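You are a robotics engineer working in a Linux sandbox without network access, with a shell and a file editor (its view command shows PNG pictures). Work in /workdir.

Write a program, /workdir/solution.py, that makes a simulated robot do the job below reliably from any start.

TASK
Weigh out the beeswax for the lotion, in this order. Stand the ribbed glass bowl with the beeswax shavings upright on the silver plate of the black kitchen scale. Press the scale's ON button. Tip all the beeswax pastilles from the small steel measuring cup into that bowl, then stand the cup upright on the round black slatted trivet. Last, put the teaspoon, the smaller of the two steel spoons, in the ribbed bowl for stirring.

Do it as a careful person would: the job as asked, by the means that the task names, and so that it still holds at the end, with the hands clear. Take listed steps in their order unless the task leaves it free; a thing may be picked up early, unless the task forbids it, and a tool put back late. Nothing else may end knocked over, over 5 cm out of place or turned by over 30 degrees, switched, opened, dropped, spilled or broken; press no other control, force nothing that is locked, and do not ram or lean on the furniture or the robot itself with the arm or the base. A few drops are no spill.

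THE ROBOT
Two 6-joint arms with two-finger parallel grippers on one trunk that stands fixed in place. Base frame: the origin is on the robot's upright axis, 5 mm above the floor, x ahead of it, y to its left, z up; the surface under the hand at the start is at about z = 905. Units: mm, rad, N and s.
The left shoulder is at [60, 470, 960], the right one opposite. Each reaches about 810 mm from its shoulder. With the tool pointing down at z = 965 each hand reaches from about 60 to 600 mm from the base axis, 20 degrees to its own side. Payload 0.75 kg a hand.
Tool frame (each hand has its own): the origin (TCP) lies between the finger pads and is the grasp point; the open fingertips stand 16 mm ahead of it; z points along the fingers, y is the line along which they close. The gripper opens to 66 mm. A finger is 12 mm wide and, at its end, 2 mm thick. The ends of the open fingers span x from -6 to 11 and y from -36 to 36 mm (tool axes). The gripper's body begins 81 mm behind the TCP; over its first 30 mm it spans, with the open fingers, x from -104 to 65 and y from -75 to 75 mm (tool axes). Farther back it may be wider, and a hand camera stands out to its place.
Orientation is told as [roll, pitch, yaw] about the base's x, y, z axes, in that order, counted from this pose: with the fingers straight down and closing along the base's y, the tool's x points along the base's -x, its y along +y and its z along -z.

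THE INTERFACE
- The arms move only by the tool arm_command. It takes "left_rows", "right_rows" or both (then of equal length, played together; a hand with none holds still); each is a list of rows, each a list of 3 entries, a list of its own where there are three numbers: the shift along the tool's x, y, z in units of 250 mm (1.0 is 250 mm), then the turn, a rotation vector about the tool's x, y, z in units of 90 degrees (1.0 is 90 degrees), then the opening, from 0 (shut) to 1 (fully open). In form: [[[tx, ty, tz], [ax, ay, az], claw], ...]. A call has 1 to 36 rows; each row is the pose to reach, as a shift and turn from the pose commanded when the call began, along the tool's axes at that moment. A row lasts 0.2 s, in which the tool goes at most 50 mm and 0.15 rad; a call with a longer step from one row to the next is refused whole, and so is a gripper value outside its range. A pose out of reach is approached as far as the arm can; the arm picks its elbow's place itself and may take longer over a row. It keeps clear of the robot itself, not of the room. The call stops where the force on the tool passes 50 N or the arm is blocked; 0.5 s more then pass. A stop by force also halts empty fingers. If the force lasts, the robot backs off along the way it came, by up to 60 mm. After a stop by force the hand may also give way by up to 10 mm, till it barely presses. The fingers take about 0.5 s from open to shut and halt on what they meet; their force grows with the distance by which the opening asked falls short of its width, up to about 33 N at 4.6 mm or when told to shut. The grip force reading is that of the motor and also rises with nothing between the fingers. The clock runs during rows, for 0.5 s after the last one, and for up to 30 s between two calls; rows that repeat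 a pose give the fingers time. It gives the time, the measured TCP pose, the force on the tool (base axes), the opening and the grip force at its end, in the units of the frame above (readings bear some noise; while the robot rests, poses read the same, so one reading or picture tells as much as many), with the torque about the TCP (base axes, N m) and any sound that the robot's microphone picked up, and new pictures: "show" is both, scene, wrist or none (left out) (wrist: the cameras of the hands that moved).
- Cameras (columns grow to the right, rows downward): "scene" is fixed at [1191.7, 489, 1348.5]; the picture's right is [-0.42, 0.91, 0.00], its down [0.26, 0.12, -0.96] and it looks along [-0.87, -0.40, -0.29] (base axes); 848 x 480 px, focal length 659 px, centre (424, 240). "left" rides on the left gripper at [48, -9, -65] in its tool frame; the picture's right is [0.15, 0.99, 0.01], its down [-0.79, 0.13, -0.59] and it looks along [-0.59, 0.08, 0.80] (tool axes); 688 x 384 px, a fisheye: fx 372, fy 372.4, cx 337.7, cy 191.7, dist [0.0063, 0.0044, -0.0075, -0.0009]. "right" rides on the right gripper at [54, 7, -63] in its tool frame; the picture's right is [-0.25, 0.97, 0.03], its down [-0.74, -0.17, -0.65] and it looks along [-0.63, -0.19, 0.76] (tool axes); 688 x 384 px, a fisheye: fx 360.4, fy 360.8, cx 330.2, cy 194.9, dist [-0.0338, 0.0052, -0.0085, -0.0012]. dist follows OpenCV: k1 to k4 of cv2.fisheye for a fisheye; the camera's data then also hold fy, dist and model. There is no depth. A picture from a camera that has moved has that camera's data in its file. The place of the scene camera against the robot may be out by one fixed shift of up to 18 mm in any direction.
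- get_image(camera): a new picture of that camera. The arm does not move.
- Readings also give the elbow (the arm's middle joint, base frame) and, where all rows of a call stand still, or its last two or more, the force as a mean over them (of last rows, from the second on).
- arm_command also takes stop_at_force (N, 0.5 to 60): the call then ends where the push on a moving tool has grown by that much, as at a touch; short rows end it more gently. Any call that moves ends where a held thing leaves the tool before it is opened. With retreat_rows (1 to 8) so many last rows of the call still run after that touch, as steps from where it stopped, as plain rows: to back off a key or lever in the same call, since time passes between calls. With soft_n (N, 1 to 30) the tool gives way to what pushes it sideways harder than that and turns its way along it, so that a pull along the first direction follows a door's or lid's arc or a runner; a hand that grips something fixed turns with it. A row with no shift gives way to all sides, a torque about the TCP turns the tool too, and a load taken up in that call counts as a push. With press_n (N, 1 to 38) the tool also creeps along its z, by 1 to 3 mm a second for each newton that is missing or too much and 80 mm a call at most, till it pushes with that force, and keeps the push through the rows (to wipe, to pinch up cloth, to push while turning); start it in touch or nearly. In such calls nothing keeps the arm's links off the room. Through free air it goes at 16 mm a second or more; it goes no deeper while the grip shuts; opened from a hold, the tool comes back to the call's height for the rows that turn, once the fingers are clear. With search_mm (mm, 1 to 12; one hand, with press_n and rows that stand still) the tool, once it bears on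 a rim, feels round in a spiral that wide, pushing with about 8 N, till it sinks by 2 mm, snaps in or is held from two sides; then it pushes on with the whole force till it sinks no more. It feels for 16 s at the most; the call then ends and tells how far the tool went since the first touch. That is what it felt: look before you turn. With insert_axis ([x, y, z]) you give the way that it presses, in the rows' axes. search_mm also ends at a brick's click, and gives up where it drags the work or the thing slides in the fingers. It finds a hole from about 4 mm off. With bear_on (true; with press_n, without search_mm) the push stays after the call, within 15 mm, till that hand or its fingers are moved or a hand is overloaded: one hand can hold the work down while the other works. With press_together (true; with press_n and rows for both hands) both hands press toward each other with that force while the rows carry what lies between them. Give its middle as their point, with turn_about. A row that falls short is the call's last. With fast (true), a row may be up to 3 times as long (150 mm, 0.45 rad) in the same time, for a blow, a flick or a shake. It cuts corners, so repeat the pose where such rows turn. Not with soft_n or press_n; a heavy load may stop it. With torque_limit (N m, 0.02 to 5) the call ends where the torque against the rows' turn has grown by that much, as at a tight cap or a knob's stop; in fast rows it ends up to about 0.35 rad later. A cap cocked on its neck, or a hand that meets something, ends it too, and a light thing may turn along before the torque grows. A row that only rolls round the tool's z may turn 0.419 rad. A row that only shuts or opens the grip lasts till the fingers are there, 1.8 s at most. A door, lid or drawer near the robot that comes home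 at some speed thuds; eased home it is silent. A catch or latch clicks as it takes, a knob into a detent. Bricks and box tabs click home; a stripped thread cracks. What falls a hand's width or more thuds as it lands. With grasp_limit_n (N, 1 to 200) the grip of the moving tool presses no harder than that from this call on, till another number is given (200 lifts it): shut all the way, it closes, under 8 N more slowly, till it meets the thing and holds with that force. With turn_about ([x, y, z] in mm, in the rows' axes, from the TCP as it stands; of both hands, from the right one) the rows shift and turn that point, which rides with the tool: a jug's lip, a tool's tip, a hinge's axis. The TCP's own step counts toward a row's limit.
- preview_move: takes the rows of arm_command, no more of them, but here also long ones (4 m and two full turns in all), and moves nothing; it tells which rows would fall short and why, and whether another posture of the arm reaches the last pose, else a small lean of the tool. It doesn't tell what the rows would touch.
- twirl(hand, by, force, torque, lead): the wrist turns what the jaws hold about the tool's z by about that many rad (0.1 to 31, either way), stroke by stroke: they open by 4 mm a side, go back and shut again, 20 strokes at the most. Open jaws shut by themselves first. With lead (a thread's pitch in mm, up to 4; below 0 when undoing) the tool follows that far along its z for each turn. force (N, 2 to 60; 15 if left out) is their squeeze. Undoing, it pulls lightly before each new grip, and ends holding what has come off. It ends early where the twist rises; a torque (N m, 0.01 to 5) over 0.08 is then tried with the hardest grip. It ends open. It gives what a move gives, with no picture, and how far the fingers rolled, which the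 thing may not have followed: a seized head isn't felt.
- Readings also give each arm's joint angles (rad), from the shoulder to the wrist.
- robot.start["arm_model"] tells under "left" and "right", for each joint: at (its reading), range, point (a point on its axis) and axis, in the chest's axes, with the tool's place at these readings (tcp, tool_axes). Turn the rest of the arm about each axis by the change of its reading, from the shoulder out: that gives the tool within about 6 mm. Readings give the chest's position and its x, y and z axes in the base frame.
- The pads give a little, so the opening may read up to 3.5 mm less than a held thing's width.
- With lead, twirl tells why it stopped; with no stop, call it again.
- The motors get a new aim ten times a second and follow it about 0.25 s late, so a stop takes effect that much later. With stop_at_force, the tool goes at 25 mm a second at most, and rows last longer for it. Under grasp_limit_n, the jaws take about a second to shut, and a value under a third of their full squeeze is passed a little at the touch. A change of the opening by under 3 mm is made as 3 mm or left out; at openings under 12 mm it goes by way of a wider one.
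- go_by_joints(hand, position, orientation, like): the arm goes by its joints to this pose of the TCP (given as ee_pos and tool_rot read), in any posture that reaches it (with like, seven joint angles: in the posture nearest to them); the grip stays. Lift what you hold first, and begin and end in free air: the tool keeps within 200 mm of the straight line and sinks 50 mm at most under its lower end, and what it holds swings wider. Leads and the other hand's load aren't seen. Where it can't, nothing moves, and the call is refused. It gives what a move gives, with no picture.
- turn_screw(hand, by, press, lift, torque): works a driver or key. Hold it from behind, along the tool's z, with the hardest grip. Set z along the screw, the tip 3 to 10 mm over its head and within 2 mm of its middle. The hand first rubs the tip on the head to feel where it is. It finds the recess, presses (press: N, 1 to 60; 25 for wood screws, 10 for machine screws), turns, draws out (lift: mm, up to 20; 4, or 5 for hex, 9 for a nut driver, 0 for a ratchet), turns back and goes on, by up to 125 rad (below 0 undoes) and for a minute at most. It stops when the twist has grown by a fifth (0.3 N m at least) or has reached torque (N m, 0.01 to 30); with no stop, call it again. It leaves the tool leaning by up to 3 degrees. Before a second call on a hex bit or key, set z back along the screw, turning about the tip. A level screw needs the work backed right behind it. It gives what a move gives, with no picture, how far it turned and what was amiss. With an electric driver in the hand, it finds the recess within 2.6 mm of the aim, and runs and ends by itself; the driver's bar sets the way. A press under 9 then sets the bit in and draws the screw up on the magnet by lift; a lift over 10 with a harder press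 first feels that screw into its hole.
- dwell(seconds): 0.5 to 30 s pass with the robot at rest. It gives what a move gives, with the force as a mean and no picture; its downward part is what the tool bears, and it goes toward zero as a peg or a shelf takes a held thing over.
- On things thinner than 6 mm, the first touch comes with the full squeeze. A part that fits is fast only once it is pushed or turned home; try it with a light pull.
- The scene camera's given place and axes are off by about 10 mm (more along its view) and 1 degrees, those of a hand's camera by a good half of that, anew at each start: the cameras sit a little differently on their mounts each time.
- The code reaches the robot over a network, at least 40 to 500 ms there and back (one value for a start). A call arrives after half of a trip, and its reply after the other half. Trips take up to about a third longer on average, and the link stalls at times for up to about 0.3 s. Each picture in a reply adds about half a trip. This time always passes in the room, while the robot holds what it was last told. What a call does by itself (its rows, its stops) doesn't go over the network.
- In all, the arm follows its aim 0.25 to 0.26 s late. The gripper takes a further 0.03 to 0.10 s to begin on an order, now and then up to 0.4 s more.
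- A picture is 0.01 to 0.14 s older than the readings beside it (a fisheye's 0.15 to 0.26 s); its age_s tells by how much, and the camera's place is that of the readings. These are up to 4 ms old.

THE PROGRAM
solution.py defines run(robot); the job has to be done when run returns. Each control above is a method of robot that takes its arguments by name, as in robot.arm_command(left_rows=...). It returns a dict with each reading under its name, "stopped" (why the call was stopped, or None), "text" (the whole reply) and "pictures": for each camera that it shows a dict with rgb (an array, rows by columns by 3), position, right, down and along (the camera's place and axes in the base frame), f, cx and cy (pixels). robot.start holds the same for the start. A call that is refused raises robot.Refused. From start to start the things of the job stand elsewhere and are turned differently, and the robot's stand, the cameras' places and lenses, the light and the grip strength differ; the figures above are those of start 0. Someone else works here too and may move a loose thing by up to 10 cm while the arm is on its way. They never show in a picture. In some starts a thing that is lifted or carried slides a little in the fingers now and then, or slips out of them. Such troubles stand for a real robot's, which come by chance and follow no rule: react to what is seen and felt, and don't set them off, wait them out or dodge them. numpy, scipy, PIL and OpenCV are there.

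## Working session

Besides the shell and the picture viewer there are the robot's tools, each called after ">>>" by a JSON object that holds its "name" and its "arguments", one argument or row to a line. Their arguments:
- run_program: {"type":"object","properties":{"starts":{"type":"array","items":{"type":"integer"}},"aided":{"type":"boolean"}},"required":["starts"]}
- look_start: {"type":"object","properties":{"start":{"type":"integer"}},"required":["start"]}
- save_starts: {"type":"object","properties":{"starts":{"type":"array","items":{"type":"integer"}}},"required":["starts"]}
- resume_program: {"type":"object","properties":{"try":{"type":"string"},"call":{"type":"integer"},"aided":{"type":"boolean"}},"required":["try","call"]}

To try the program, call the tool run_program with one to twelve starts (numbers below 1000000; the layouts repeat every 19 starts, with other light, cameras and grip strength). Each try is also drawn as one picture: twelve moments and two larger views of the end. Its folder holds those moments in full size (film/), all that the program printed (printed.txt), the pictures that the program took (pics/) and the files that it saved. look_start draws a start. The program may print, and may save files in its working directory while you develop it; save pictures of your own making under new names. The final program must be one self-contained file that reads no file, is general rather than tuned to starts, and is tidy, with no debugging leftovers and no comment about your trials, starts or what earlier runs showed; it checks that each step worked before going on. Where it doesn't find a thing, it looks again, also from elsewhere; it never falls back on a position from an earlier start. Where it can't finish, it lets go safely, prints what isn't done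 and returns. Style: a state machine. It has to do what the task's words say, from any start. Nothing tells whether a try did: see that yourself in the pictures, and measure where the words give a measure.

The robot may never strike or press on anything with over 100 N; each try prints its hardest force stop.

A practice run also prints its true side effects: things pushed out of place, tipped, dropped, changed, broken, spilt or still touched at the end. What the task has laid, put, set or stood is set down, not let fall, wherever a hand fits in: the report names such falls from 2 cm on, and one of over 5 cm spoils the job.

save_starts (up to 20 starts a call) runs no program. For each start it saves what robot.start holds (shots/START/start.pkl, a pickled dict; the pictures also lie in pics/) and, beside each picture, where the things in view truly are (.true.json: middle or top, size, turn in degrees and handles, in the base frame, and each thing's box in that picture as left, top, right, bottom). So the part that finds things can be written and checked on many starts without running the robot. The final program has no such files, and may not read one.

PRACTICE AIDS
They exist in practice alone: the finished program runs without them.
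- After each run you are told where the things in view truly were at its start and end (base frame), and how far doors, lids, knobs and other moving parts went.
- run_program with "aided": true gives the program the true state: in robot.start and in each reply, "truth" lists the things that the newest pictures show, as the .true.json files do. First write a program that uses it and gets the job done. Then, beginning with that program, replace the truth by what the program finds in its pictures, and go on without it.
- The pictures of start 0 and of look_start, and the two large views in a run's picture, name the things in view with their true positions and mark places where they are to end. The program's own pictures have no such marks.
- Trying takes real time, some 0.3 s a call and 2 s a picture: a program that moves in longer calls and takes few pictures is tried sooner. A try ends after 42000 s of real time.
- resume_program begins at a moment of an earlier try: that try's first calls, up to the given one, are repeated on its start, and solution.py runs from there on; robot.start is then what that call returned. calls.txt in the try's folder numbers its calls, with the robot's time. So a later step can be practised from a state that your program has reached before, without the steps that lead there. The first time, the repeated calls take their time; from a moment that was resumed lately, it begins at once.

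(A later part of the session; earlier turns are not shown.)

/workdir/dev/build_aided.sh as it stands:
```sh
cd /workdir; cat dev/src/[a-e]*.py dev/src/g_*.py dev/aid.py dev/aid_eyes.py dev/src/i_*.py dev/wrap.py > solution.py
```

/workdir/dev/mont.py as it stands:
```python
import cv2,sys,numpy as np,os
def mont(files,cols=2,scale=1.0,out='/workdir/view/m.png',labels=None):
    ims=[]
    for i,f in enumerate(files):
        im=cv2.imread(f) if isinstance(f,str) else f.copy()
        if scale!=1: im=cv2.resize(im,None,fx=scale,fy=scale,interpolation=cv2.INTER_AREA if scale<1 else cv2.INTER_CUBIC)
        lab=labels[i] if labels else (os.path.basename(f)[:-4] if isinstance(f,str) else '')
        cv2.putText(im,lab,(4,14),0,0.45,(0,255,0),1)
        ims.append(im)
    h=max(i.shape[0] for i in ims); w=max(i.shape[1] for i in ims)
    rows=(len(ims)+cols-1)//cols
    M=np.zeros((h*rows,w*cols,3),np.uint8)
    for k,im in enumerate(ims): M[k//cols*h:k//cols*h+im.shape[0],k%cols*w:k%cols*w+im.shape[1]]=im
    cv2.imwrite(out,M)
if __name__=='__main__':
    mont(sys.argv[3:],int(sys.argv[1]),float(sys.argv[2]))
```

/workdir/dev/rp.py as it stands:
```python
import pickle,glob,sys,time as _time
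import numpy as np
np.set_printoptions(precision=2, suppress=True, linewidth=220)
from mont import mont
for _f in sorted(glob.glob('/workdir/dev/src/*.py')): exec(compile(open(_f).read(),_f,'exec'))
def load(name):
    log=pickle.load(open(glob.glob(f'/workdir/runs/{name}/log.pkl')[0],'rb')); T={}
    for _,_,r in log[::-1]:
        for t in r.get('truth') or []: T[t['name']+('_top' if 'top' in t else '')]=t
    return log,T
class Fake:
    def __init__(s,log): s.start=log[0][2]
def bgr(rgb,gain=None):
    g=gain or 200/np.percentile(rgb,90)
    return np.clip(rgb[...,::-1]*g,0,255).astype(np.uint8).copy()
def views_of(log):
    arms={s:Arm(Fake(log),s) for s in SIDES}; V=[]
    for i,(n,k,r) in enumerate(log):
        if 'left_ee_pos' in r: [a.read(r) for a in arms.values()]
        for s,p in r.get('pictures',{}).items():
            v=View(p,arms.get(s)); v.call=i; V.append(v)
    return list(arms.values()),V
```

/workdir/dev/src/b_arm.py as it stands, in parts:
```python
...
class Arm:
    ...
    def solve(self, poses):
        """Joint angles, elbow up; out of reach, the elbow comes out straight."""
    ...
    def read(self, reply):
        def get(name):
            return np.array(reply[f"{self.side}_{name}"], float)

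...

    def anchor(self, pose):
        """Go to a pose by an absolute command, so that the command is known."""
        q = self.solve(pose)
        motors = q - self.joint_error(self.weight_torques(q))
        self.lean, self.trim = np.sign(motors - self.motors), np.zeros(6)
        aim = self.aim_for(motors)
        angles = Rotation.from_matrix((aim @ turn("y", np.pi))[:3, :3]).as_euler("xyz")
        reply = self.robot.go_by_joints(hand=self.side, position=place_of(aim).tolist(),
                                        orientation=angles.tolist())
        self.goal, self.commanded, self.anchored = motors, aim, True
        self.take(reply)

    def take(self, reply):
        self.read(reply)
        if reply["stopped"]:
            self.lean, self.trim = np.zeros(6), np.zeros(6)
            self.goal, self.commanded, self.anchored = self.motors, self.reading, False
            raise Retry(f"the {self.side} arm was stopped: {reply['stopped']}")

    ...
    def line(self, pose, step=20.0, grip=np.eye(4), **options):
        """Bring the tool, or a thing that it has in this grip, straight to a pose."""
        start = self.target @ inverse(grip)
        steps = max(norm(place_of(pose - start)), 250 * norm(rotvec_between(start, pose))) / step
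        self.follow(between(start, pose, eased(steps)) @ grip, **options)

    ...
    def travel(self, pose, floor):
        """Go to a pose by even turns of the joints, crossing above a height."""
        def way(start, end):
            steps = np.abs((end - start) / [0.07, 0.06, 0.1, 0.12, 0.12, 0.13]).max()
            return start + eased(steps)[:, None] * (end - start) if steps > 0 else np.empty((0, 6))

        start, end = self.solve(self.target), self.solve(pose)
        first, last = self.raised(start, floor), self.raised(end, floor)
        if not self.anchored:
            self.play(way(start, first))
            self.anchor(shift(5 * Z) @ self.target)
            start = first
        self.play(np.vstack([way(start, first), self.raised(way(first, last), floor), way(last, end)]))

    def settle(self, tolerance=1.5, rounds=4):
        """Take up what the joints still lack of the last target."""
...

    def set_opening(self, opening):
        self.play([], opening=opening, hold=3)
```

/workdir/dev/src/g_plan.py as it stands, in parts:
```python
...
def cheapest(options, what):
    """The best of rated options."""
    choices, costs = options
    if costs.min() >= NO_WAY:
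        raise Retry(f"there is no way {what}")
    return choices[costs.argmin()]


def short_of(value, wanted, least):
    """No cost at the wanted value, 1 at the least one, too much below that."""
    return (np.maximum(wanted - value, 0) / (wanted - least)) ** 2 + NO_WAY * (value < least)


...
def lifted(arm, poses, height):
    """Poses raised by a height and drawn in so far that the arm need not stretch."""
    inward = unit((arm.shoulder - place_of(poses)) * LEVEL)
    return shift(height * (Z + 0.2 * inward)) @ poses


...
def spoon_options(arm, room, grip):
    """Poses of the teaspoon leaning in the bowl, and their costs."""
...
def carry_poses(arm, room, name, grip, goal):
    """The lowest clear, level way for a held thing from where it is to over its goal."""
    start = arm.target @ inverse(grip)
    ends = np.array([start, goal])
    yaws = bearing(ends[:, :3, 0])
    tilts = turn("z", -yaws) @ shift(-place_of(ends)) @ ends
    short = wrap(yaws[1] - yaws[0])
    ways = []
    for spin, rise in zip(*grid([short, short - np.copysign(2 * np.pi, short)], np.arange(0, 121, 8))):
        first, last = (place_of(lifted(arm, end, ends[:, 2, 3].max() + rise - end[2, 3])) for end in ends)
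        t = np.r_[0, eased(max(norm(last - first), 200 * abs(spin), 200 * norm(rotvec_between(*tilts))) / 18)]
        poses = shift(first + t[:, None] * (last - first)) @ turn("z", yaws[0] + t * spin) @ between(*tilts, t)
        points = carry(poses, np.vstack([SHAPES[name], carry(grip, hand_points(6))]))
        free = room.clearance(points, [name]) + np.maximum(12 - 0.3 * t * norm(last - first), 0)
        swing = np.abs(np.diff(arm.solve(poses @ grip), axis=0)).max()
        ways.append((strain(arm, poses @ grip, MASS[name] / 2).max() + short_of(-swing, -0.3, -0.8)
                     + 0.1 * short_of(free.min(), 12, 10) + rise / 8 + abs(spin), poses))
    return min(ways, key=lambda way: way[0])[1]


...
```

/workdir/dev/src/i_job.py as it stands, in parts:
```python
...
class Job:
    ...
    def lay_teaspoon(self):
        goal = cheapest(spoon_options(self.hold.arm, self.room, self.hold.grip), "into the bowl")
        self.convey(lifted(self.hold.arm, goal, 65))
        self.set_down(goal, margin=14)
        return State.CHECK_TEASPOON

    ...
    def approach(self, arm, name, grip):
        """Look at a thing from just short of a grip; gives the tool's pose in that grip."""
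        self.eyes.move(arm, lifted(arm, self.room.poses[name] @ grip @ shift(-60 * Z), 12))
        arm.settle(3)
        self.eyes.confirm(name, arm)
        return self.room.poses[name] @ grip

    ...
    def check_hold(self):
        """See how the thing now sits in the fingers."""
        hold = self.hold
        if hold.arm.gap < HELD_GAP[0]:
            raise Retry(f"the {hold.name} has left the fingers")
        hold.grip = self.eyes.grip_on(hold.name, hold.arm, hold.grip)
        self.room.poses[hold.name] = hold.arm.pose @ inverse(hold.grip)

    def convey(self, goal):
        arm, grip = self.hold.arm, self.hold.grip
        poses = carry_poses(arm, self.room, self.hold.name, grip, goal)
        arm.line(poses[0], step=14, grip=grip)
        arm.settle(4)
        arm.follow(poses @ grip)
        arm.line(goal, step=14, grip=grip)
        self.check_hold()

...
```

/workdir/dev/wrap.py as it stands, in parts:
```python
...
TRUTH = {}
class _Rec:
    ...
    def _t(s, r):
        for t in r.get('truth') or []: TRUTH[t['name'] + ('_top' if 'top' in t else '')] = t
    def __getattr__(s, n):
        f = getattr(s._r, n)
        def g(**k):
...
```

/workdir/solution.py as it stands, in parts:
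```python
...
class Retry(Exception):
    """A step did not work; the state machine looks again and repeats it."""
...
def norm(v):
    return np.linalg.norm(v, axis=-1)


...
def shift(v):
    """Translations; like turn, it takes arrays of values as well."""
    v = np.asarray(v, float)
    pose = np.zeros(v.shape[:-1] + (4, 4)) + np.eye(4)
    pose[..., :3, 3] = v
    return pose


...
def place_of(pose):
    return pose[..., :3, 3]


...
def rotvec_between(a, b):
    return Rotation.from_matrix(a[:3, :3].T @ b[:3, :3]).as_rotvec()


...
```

```bash
cd /workdir/dev; python - <<'E'
from rp import *
import collections
known=set()
for f in sorted(glob.glob('/workdir/runs/0*/log.pkl')):
    name=f.split('/')[3]
    if name<'010': continue
    log=pickle.load(open(f,'rb'))
    for i,(n,k,r) in enumerate(log):
        for key in r:
            if key.startswith(('left_','right_','chest','left joints','right joints')) or key in('stopped','text','time_s','truth','pictures','arm_model','stops so far'): continue
            print(name,i,key,':',str(r[key])[:150], r.get('right_joint angles') if 'right' in key else r.get('left_joint angles'))
E
```

```text
010_start0 4 taken :  None
010_start0 7 taken :  None
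010_start0 10 taken :  None
010_start0 13 taken :  None
010_start0 16 taken :  None
010_start0 20 taken :  None
010_start0 23 taken :  None
010_start0 26 taken :  None
010_start0 29 taken :  None
010_start0 32 taken :  None
010_start0 36 taken :  None
010_start0 39 taken :  None
010_start0 44 taken :  None
010_start0 50 taken :  None
010_start0 53 taken :  None
010_start0 54 taken :  None
010_start0 57 taken :  None
010_start0 61 taken :  None
010_start0 64 taken :  None
010_start0 65 taken :  None
010_start0 68 taken :  None
010_start0 71 taken :  None
010_start0 75 taken :  None
010_start0 76 taken :  None
010_start0 80 taken :  None
010_start0 85 taken :  None
010_start0 90 taken :  None
010_start0 91 heard : click [0.887, 0.182, 0.0, 1.868, -0.161, 0.483, 0.119]
010_start0 93 taken :  None
010_start0 96 taken :  None
010_start0 99 taken :  None
010_start0 102 taken :  None
010_start0 105 taken :  None
010_start0 108 taken :  None
010_start0 113 taken :  None
010_start0 114 taken :  None
010_start0 117 taken :  None
010_start0 120 taken :  None
010_start0 123 taken :  None
010_start0 126 taken :  None
010_start0 132 taken :  None
010_start0 137 taken :  None
010_start0 140 taken :  None
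010_start0 141 taken :  None
010_start0 144 taken :  None
010_start0 150 taken :  None
010_start0 151 taken :  None
010_start0 154 taken :  None
010_start0 157 taken :  None
010_start0 160 taken :  None
010_start0 161 taken :  None
010_start0 164 taken :  None
010_start0 167 taken :  None
010_start0 170 taken :  None
010_start0 171 taken :  None
010_start0 174 taken :  None
010_start0 180 taken :  None
010_start0 183 taken :  None
010_start0 184 taken :  None
010_start0 187 taken :  None
010_start0 190 taken :  None
010_start0 194 taken :  None
010_start0 195 taken :  None
010_start0 198 taken :  None
010_start0 202 taken :  None
010_start0 205 taken :  None
010_start0 208 taken :  None
010_start0 216 taken :  None
010_start0 219 taken :  None
010_start0 220 taken :  None
010_start0 223 taken :  None
010_start0 229 taken :  None
010_start0 232 taken :  None
010_start0 233 taken :  None
010_start0 236 taken :  None
010_start0 239 taken :  None
010_start0 243 taken :  None
010_start0 244 taken :  None
010_start0 247 taken :  None
010_start0 250 taken :  None
012_start0 4 taken :  None
012_start0 7 taken :  None
012_start0 10 taken :  None
012_start0 13 taken :  None
012_start0 16 taken :  None
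012_start0 20 taken :  None
012_start0 23 taken :  None
012_start0 26 taken :  None
012_start0 29 taken :  None
012_start0 32 taken :  None
012_start0 43 taken :  None
012_start0 47 taken :  None
012_start0 51 taken :  None
012_start0 55 taken :  None
012_start0 62 taken :  None
012_start0 66 taken :  None
012_start0 75 taken :  None
012_start0 79 taken :  None
012_start0 84 taken :  None
012_start0 89 taken :  None
012_start0 98 taken :  None
012_start0 102 taken :  None
012_start0 113 taken :  None
012_start0 117 taken :  None
012_start0 122 taken :  None
012_start0 127 taken :  None
012_start0 136 taken :  None
012_start0 140 taken :  None
012_start0 151 taken :  None
012_start0 155 taken :  None
012_start0 160 taken :  None
012_start0 165 taken :  None
012_start0 172 taken :  None
012_start0 176 taken :  None
012_start0 188 taken :  None
012_start0 192 taken :  None
012_start0 197 taken :  None
012_start0 202 taken :  None
012_start0 209 taken :  None
012_start0 213 taken :  None
012_start0 224 taken :  None
012_start0 228 taken :  None
012_start0 232 taken :  None
012_start0 236 taken :  None
012_start0 244 taken :  None
012_start0 248 taken :  None
012_start0 259 taken :  None
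012_start0 263 taken :  None
012_start0 267 taken :  None
012_start0 271 taken :  None
012_start0 277 taken :  None
012_start0 282 taken :  None
013_start0 4 taken :  None
013_start0 7 taken :  None
013_start0 10 taken :  None
013_start0 13 taken :  None
013_start0 16 taken :  None
013_start0 20 taken :  None
013_start0 23 taken :  None
013_start0 26 taken :  None
013_start0 29 taken :  None
013_start0 32 taken :  None
013_start0 42 taken :  None
013_start0 46 taken :  None
013_start0 50 taken :  None
013_start0 54 taken :  None
013_start0 59 taken :  None
013_start0 63 taken :  None
013_start0 72 taken :  None
013_start0 76 taken :  None
013_start0 80 taken :  None
013_start0 84 taken :  None
013_start0 92 taken :  None
013_start0 96 taken :  None
013_start0 105 taken :  None
013_start0 109 taken :  None
013_start0 113 taken :  None
013_start0 117 taken :  None
013_start0 124 taken :  None
013_start0 128 taken :  None
013_start0 136 taken :  None
013_start0 140 taken :  None
013_start0 145 taken :  None
013_start0 150 taken :  None
013_start0 157 taken :  None
013_start0 161 taken :  None
013_start0 170 taken :  None
013_start0 174 taken :  None
013_start0 178 taken :  None
013_start0 182 taken :  None
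013_start0 189 taken :  None
013_start0 193 taken :  None
013_start0 202 taken :  None
013_start0 204 stopped in row 10 (left hand) : the held thing left the tool; the commanded pose is now the measured one [0.267, -0.176, 0.0, 1.869, 0.422, 1.241, -1.25]
014_start20 4 taken :  None
014_start20 7 taken :  None
014_start20 10 taken :  None
014_start20 13 taken :  None
014_start20 16 taken :  None
014_start20 19 taken :  None
014_start20 24 taken :  None
014_start20 27 taken :  None
014_start20 30 taken :  None
014_start20 33 taken :  None
014_start20 36 taken :  None
014_start20 39 taken :  None
014_start20 42 taken :  None
014_start20 43 taken :  None
014_start20 46 taken :  None
014_start20 47 taken :  None
014_start20 53 taken :  None
014_start20 54 taken :  None
014_start20 63 taken :  None
014_start20 64 taken :  None
014_start20 66 taken :  None
014_start20 67 taken :  None
014_start20 73 taken :  None
014_start20 74 taken :  None
014_start20 90 taken :  None
014_start20 91 taken :  None
014_start20 95 taken :  None
014_start20 96 taken :  None
014_start20 102 taken :  None
014_start20 103 taken :  None
014_start20 112 heard : click [0.949, 0.276, 0.0, 1.656, -0.159, 0.684, 0.22]
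014_start20 118 taken :  None
014_start20 119 taken :  None
014_start20 122 taken :  None
014_start20 123 taken :  None
014_start20 126 taken :  None
014_start20 127 taken :  None
014_start20 133 taken :  None
014_start20 134 taken :  None
014_start20 144 taken :  None
014_start20 145 taken :  None
014_start20 150 taken :  None
014_start20 151 taken :  None
014_start20 166 taken :  None
014_start20 167 taken :  None
014_start20 170 taken :  None
014_start20 171 taken :  None
014_start20 176 taken :  None
014_start20 177 taken :  None
014_start20 186 taken :  None
014_start20 187 taken :  None
014_start20 192 taken :  None
014_start20 193 taken :  None
014_start20 198 taken :  None
014_start20 199 taken :  None
014_start20 206 taken :  None
014_start20 207 taken :  None
014_start20 219 taken :  None
014_start20 220 taken :  None
014_start20 224 taken :  None
014_start20 225 taken :  None
014_start20 228 taken :  None
014_start20 229 taken :  None
014_start20 234 taken :  None
014_start20 235 taken :  None
014_start20 246 taken :  None
014_start20 247 taken :  None
014_start20 259 taken :  None
014_start20 260 taken :  None
014_start27 4 taken :  None
014_start27 7 taken :  None
014_start27 10 taken :  None
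014_start27 13 taken :  None
014_start27 16 taken :  None
014_start27 19 taken :  None
014_start27 24 taken :  None
014_start27 27 taken :  None
014_start27 30 taken :  None
014_start27 33 taken :  None
014_start27 36 taken :  None
014_start27 39 taken :  None
014_start27 42 taken :  None
014_start27 43 taken :  None
014_start27 46 taken :  None
014_start27 47 taken :  None
014_start27 52 taken :  None
014_start27 53 taken :  None
014_start27 64 taken :  None
014_start27 65 taken :  None
014_start27 67 taken :  None
014_start27 68 taken :  None
014_start27 74 taken :  None
014_start27 75 taken :  None
014_start27 90 taken :  None
014_start27 91 taken :  None
014_start27 95 taken :  None
014_start27 96 taken :  None
014_start27 99 taken :  None
014_start27 100 taken :  None
014_start27 108 heard : click [1.012, 0.611, 0.0, 1.148, -0.133, 0.883, 0.351]
014_start27 114 taken :  None
014_start27 115 taken :  None
014_start27 118 taken :  None
014_start27 119 taken :  None
014_start27 123 taken :  None
014_start27 124 taken :  None
014_start27 129 taken :  None
014_start27 130 taken :  None
014_start27 139 taken :  None
014_start27 140 taken :  None
014_start27 146 taken :  None
014_start27 147 taken :  None
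014_start27 159 taken :  None
014_start27 160 taken :  None
014_start27 163 taken :  None
014_start27 164 taken :  None
014_start27 167 taken :  None
014_start27 168 taken :  None
014_start27 177 taken :  None
014_start27 178 taken :  None
014_start27 184 taken :  None
014_start27 185 taken :  None
014_start27 193 taken :  None
014_start27 194 taken :  None
014_start27 202 taken :  None
014_start27 203 taken :  None
014_start27 206 taken :  None
014_start27 207 taken :  None
014_start27 211 taken :  None
014_start27 212 taken :  None
014_start27 221 taken :  None
014_start27 222 taken :  None
014_start27 224 taken :  None
014_start27 225 taken :  None
014_start27 228 heard : click [-0.021, -0.305, 0.0, 1.456, 0.031, 2.014, 0.037]
014_start27 231 taken :  None
014_start27 232 taken :  None
014_start27 240 right hand out of reach, approached as far as the arm can : row 1 (row 1: the arm can't take that pose from this posture; short by 0.0 mm and 0.052 rad) [1.073, 0.717, 0.0, 1.058, -0.476, 0.539, 0.738]
014_start27 244 taken :  None
014_start27 245 taken :  None
014_start27 248 taken :  None
014_start27 249 taken :  None
014_start27 252 taken :  None
014_start27 253 taken :  None
014_start27 260 taken :  None
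014_start27 261 taken :  None
014_start27 267 stopped in row 8 (right hand) : the force on the tool passed its limit at 60 N (the readings are from after the stop); the commanded pose is now the measured one [0.574, 0.12, 0.0, 1.904, 0.037, 1.038, -2.588]
014_start27 272 taken :  None
014_start27 273 taken :  None
014_start27 276 taken :  None
014_start27 277 taken :  None
014_start27 282 taken :  None
014_start27 283 taken :  None
014_start27 292 taken :  None
014_start27 293 taken :  None
014_start27 298 taken :  None
014_start27 299 taken :  None
014_start27 319 taken :  None
014_start27 320 taken :  None
014_start27 323 taken :  None
014_start27 324 taken :  None
014_start31 4 taken :  None
014_start31 7 taken :  None
014_start31 10 taken :  None
014_start31 13 taken :  None
014_start31 16 taken :  None
014_start31 19 taken :  None
014_start31 24 taken :  None
014_start31 27 taken :  None
014_start31 30 taken :  None
014_start31 33 taken :  None
014_start31 36 taken :  None
014_start31 39 taken :  None
014_start31 43 taken :  None
014_start31 44 taken :  None
014_start31 47 taken :  None
014_start31 48 taken :  None
014_start31 53 taken :  None
014_start31 54 taken :  None
014_start31 63 taken :  None
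014_start31 64 taken :  None
014_start31 66 taken :  None
014_start31 67 taken :  None
014_start31 73 taken :  None
014_start31 74 taken :  None
014_start31 90 taken :  None
014_start31 91 taken :  None
014_start31 94 taken :  None
014_start31 95 taken :  None
014_start31 100 taken :  None
014_start31 101 taken :  None
014_start31 108 heard : click [0.89, -0.079, 0.0, 2.147, -0.101, 0.531, 0.15]
014_start31 114 taken :  None
014_start31 115 taken :  None
014_start31 118 taken :  None
014_start31 119 taken :  None
014_start31 122 taken :  None
014_start31 123 taken :  None
014_start31 126 taken :  None
014_start31 127 taken :  None
014_start31 130 taken :  None
014_start31 131 taken :  None
014_start31 140 taken :  None
014_start31 141 taken :  None
014_start31 147 taken :  None
014_start31 148 taken :  None
014_start31 153 taken :  None
014_start31 154 taken :  None
014_start31 159 taken :  None
014_start31 160 taken :  None
014_start31 173 taken :  None
014_start31 174 taken :  None
014_start31 178 taken :  None
014_start31 179 taken :  None
014_start31 182 taken :  None
014_start31 183 taken :  None
014_start31 186 taken :  None
014_start31 187 taken :  None
014_start31 196 taken :  None
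014_start31 197 taken :  None
014_start31 202 taken :  None
014_start31 203 taken :  None
014_start31 225 taken :  None
014_start31 226 taken :  None
014_start31 229 taken :  None
014_start31 230 taken :  None
```

```bash
cd /workdir/dev; cat > show2.py <<'E'
import sys
from rp import *
cols=int(sys.argv[1]); sc=float(sys.argv[2]); ims=[];lab=[]; L={}
for a in sys.argv[3:]:
    if ':' in a: run,a=a.split(':')
    if run not in L: L={run:load(run)[0]}
    for s,p in L[run][int(a)][2]['pictures'].items():
        im=bgr(np.asarray(p['rgb'],np.float32)); ims.append(cv2.resize(im,(688,384)) if s=='scene' else im); lab.append(f'{run} {a} {s}')
mont(ims,cols,sc,labels=lab)
E
python show2.py 3 0.62 014_start27:323 114 319 014_start20:118 95 260
```

```text
(no output)
```

View /workdir/view/m.png

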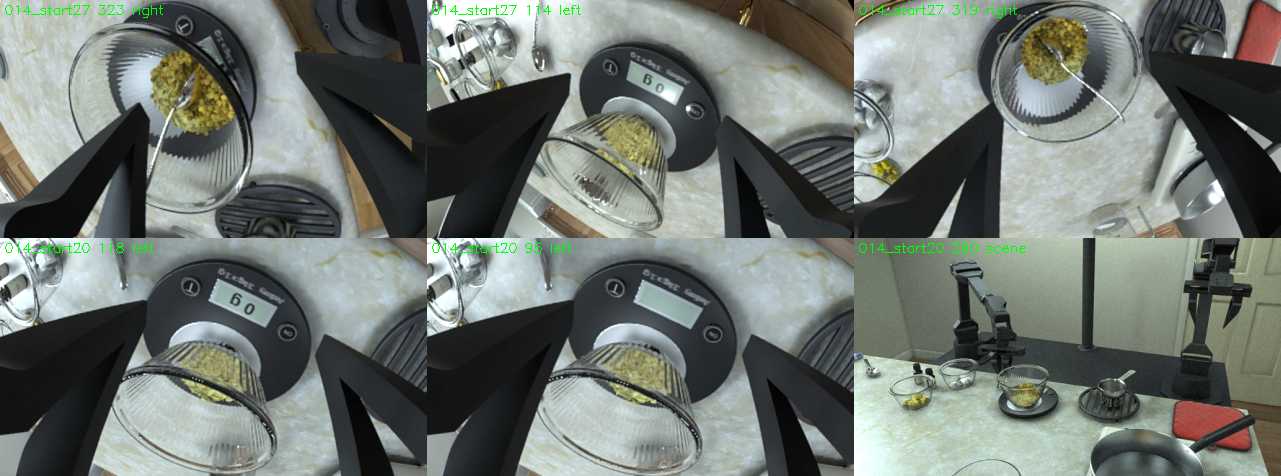

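```bash
cd /workdir/dev; python - <<'E'
import re
def sub(f,a,b):
    s=open(f).read(); assert s.count(a)==1,(f,a,s.count(a)); open(f,'w').write(s.replace(a,b))
sub('src/b_arm.py','''    def anchor(self, pose):
        """Go to a pose by an absolute command, so that the command is known."""
        q = self.solve(pose)
''','''    def anchor(self):
        """If the commanded pose is in doubt, rise a little by an absolute command."""
        if self.anchored:
            return
        q = self.solve(shift(5 * Z) @ self.target)
''')
sub('src/b_arm.py','''                                        orientation=angles.tolist())''','''                                        orientation=angles.tolist(),
                                        like=np.insert(motors * self.signs, 2, 0).tolist())''')
sub('src/b_arm.py','''        self.read(reply)
        if reply["stopped"]:''','''        self.read(reply)
        self.anchored &= "out of reach" not in reply["text"]
        if reply["stopped"]:''')
sub('src/b_arm.py','''            self.anchor(shift(5 * Z) @ self.target)
''','''            self.anchor()
''')
sub('src/b_arm.py','''    def set_opening(self, opening):''','''    def come_to_rest(self):
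        """Settle in free air, and make sure that the tool has arrived."""
        self.settle(3)
        if norm(place_of(self.pose - self.target)) > 7 or norm(rotvec_between(self.pose, self.target)) > 0.06:
            self.anchored = False
            raise Retry(f"the {self.side} hand has not arrived where it was sent")

    def set_opening(self, opening):''')
sub('src/i_job.py','''        arm.settle(3)
        self.eyes.confirm''','''        arm.come_to_rest()
        self.eyes.confirm''')
sub('src/i_job.py','''        arm.settle(3)
        arm.line(tool, step=7)''','''        arm.come_to_rest()
        arm.line(tool, step=7)''')
sub('src/i_job.py','''        arm.settle(4)
''','''        arm.anchor()
        arm.come_to_rest()
''')
sub('src/i_job.py','''        goal = cheapest(spoon_options(self.hold.arm, self.room, self.hold.grip), "into the bowl")
        self.convey(lifted(self.hold.arm, goal, 65))
''','''        arm = self.hold.arm
        goal = cheapest(spoon_options(arm, self.room, self.hold.grip), "into the bowl")
        arm.travel(lifted(arm, goal, 65) @ self.hold.grip, self.room.counter + 160)
        self.check_hold()
''')
sub('src/g_plan.py','''np.maximum(12 - 0.3 * t * norm(last - first), 0)''','''np.maximum(28 - 0.4 * t * norm(last - first), 0)''')
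sub('src/g_plan.py','''0.1 * short_of(free.min(), 12, 10)''','''6 * short_of(free.min(), 30, 10)''')
sub('src/g_plan.py','''np.arange(0, 121, 8)''','''np.arange(0, 137, 8)''')
# report unexpected moves of things
sub('wrap.py','''        for t in r.get('truth') or []: TRUTH[t['name'] + ('_top' if 'top' in t else '')] = t''','''        for t in r.get('truth') or []:
            n = t['name'] + ('_top' if 'top' in t else ''); o = TRUTH.get(n); TRUTH[n] = t
            if o and 'centre' in t and 'centre' in o and norm(np.subtract(o['centre'], t['centre'])) > 4 and not any(w in n for w in ('beeswax', 'pastille', 'shaving')): print('   MOVED', len(s.log) - 1, n, o['centre'], t['centre'])''')
E
cd ..; sh dev/build_aided.sh; python -c "import ast;ast.parse(open('solution.py').read())"
```

```text
(no output)
```

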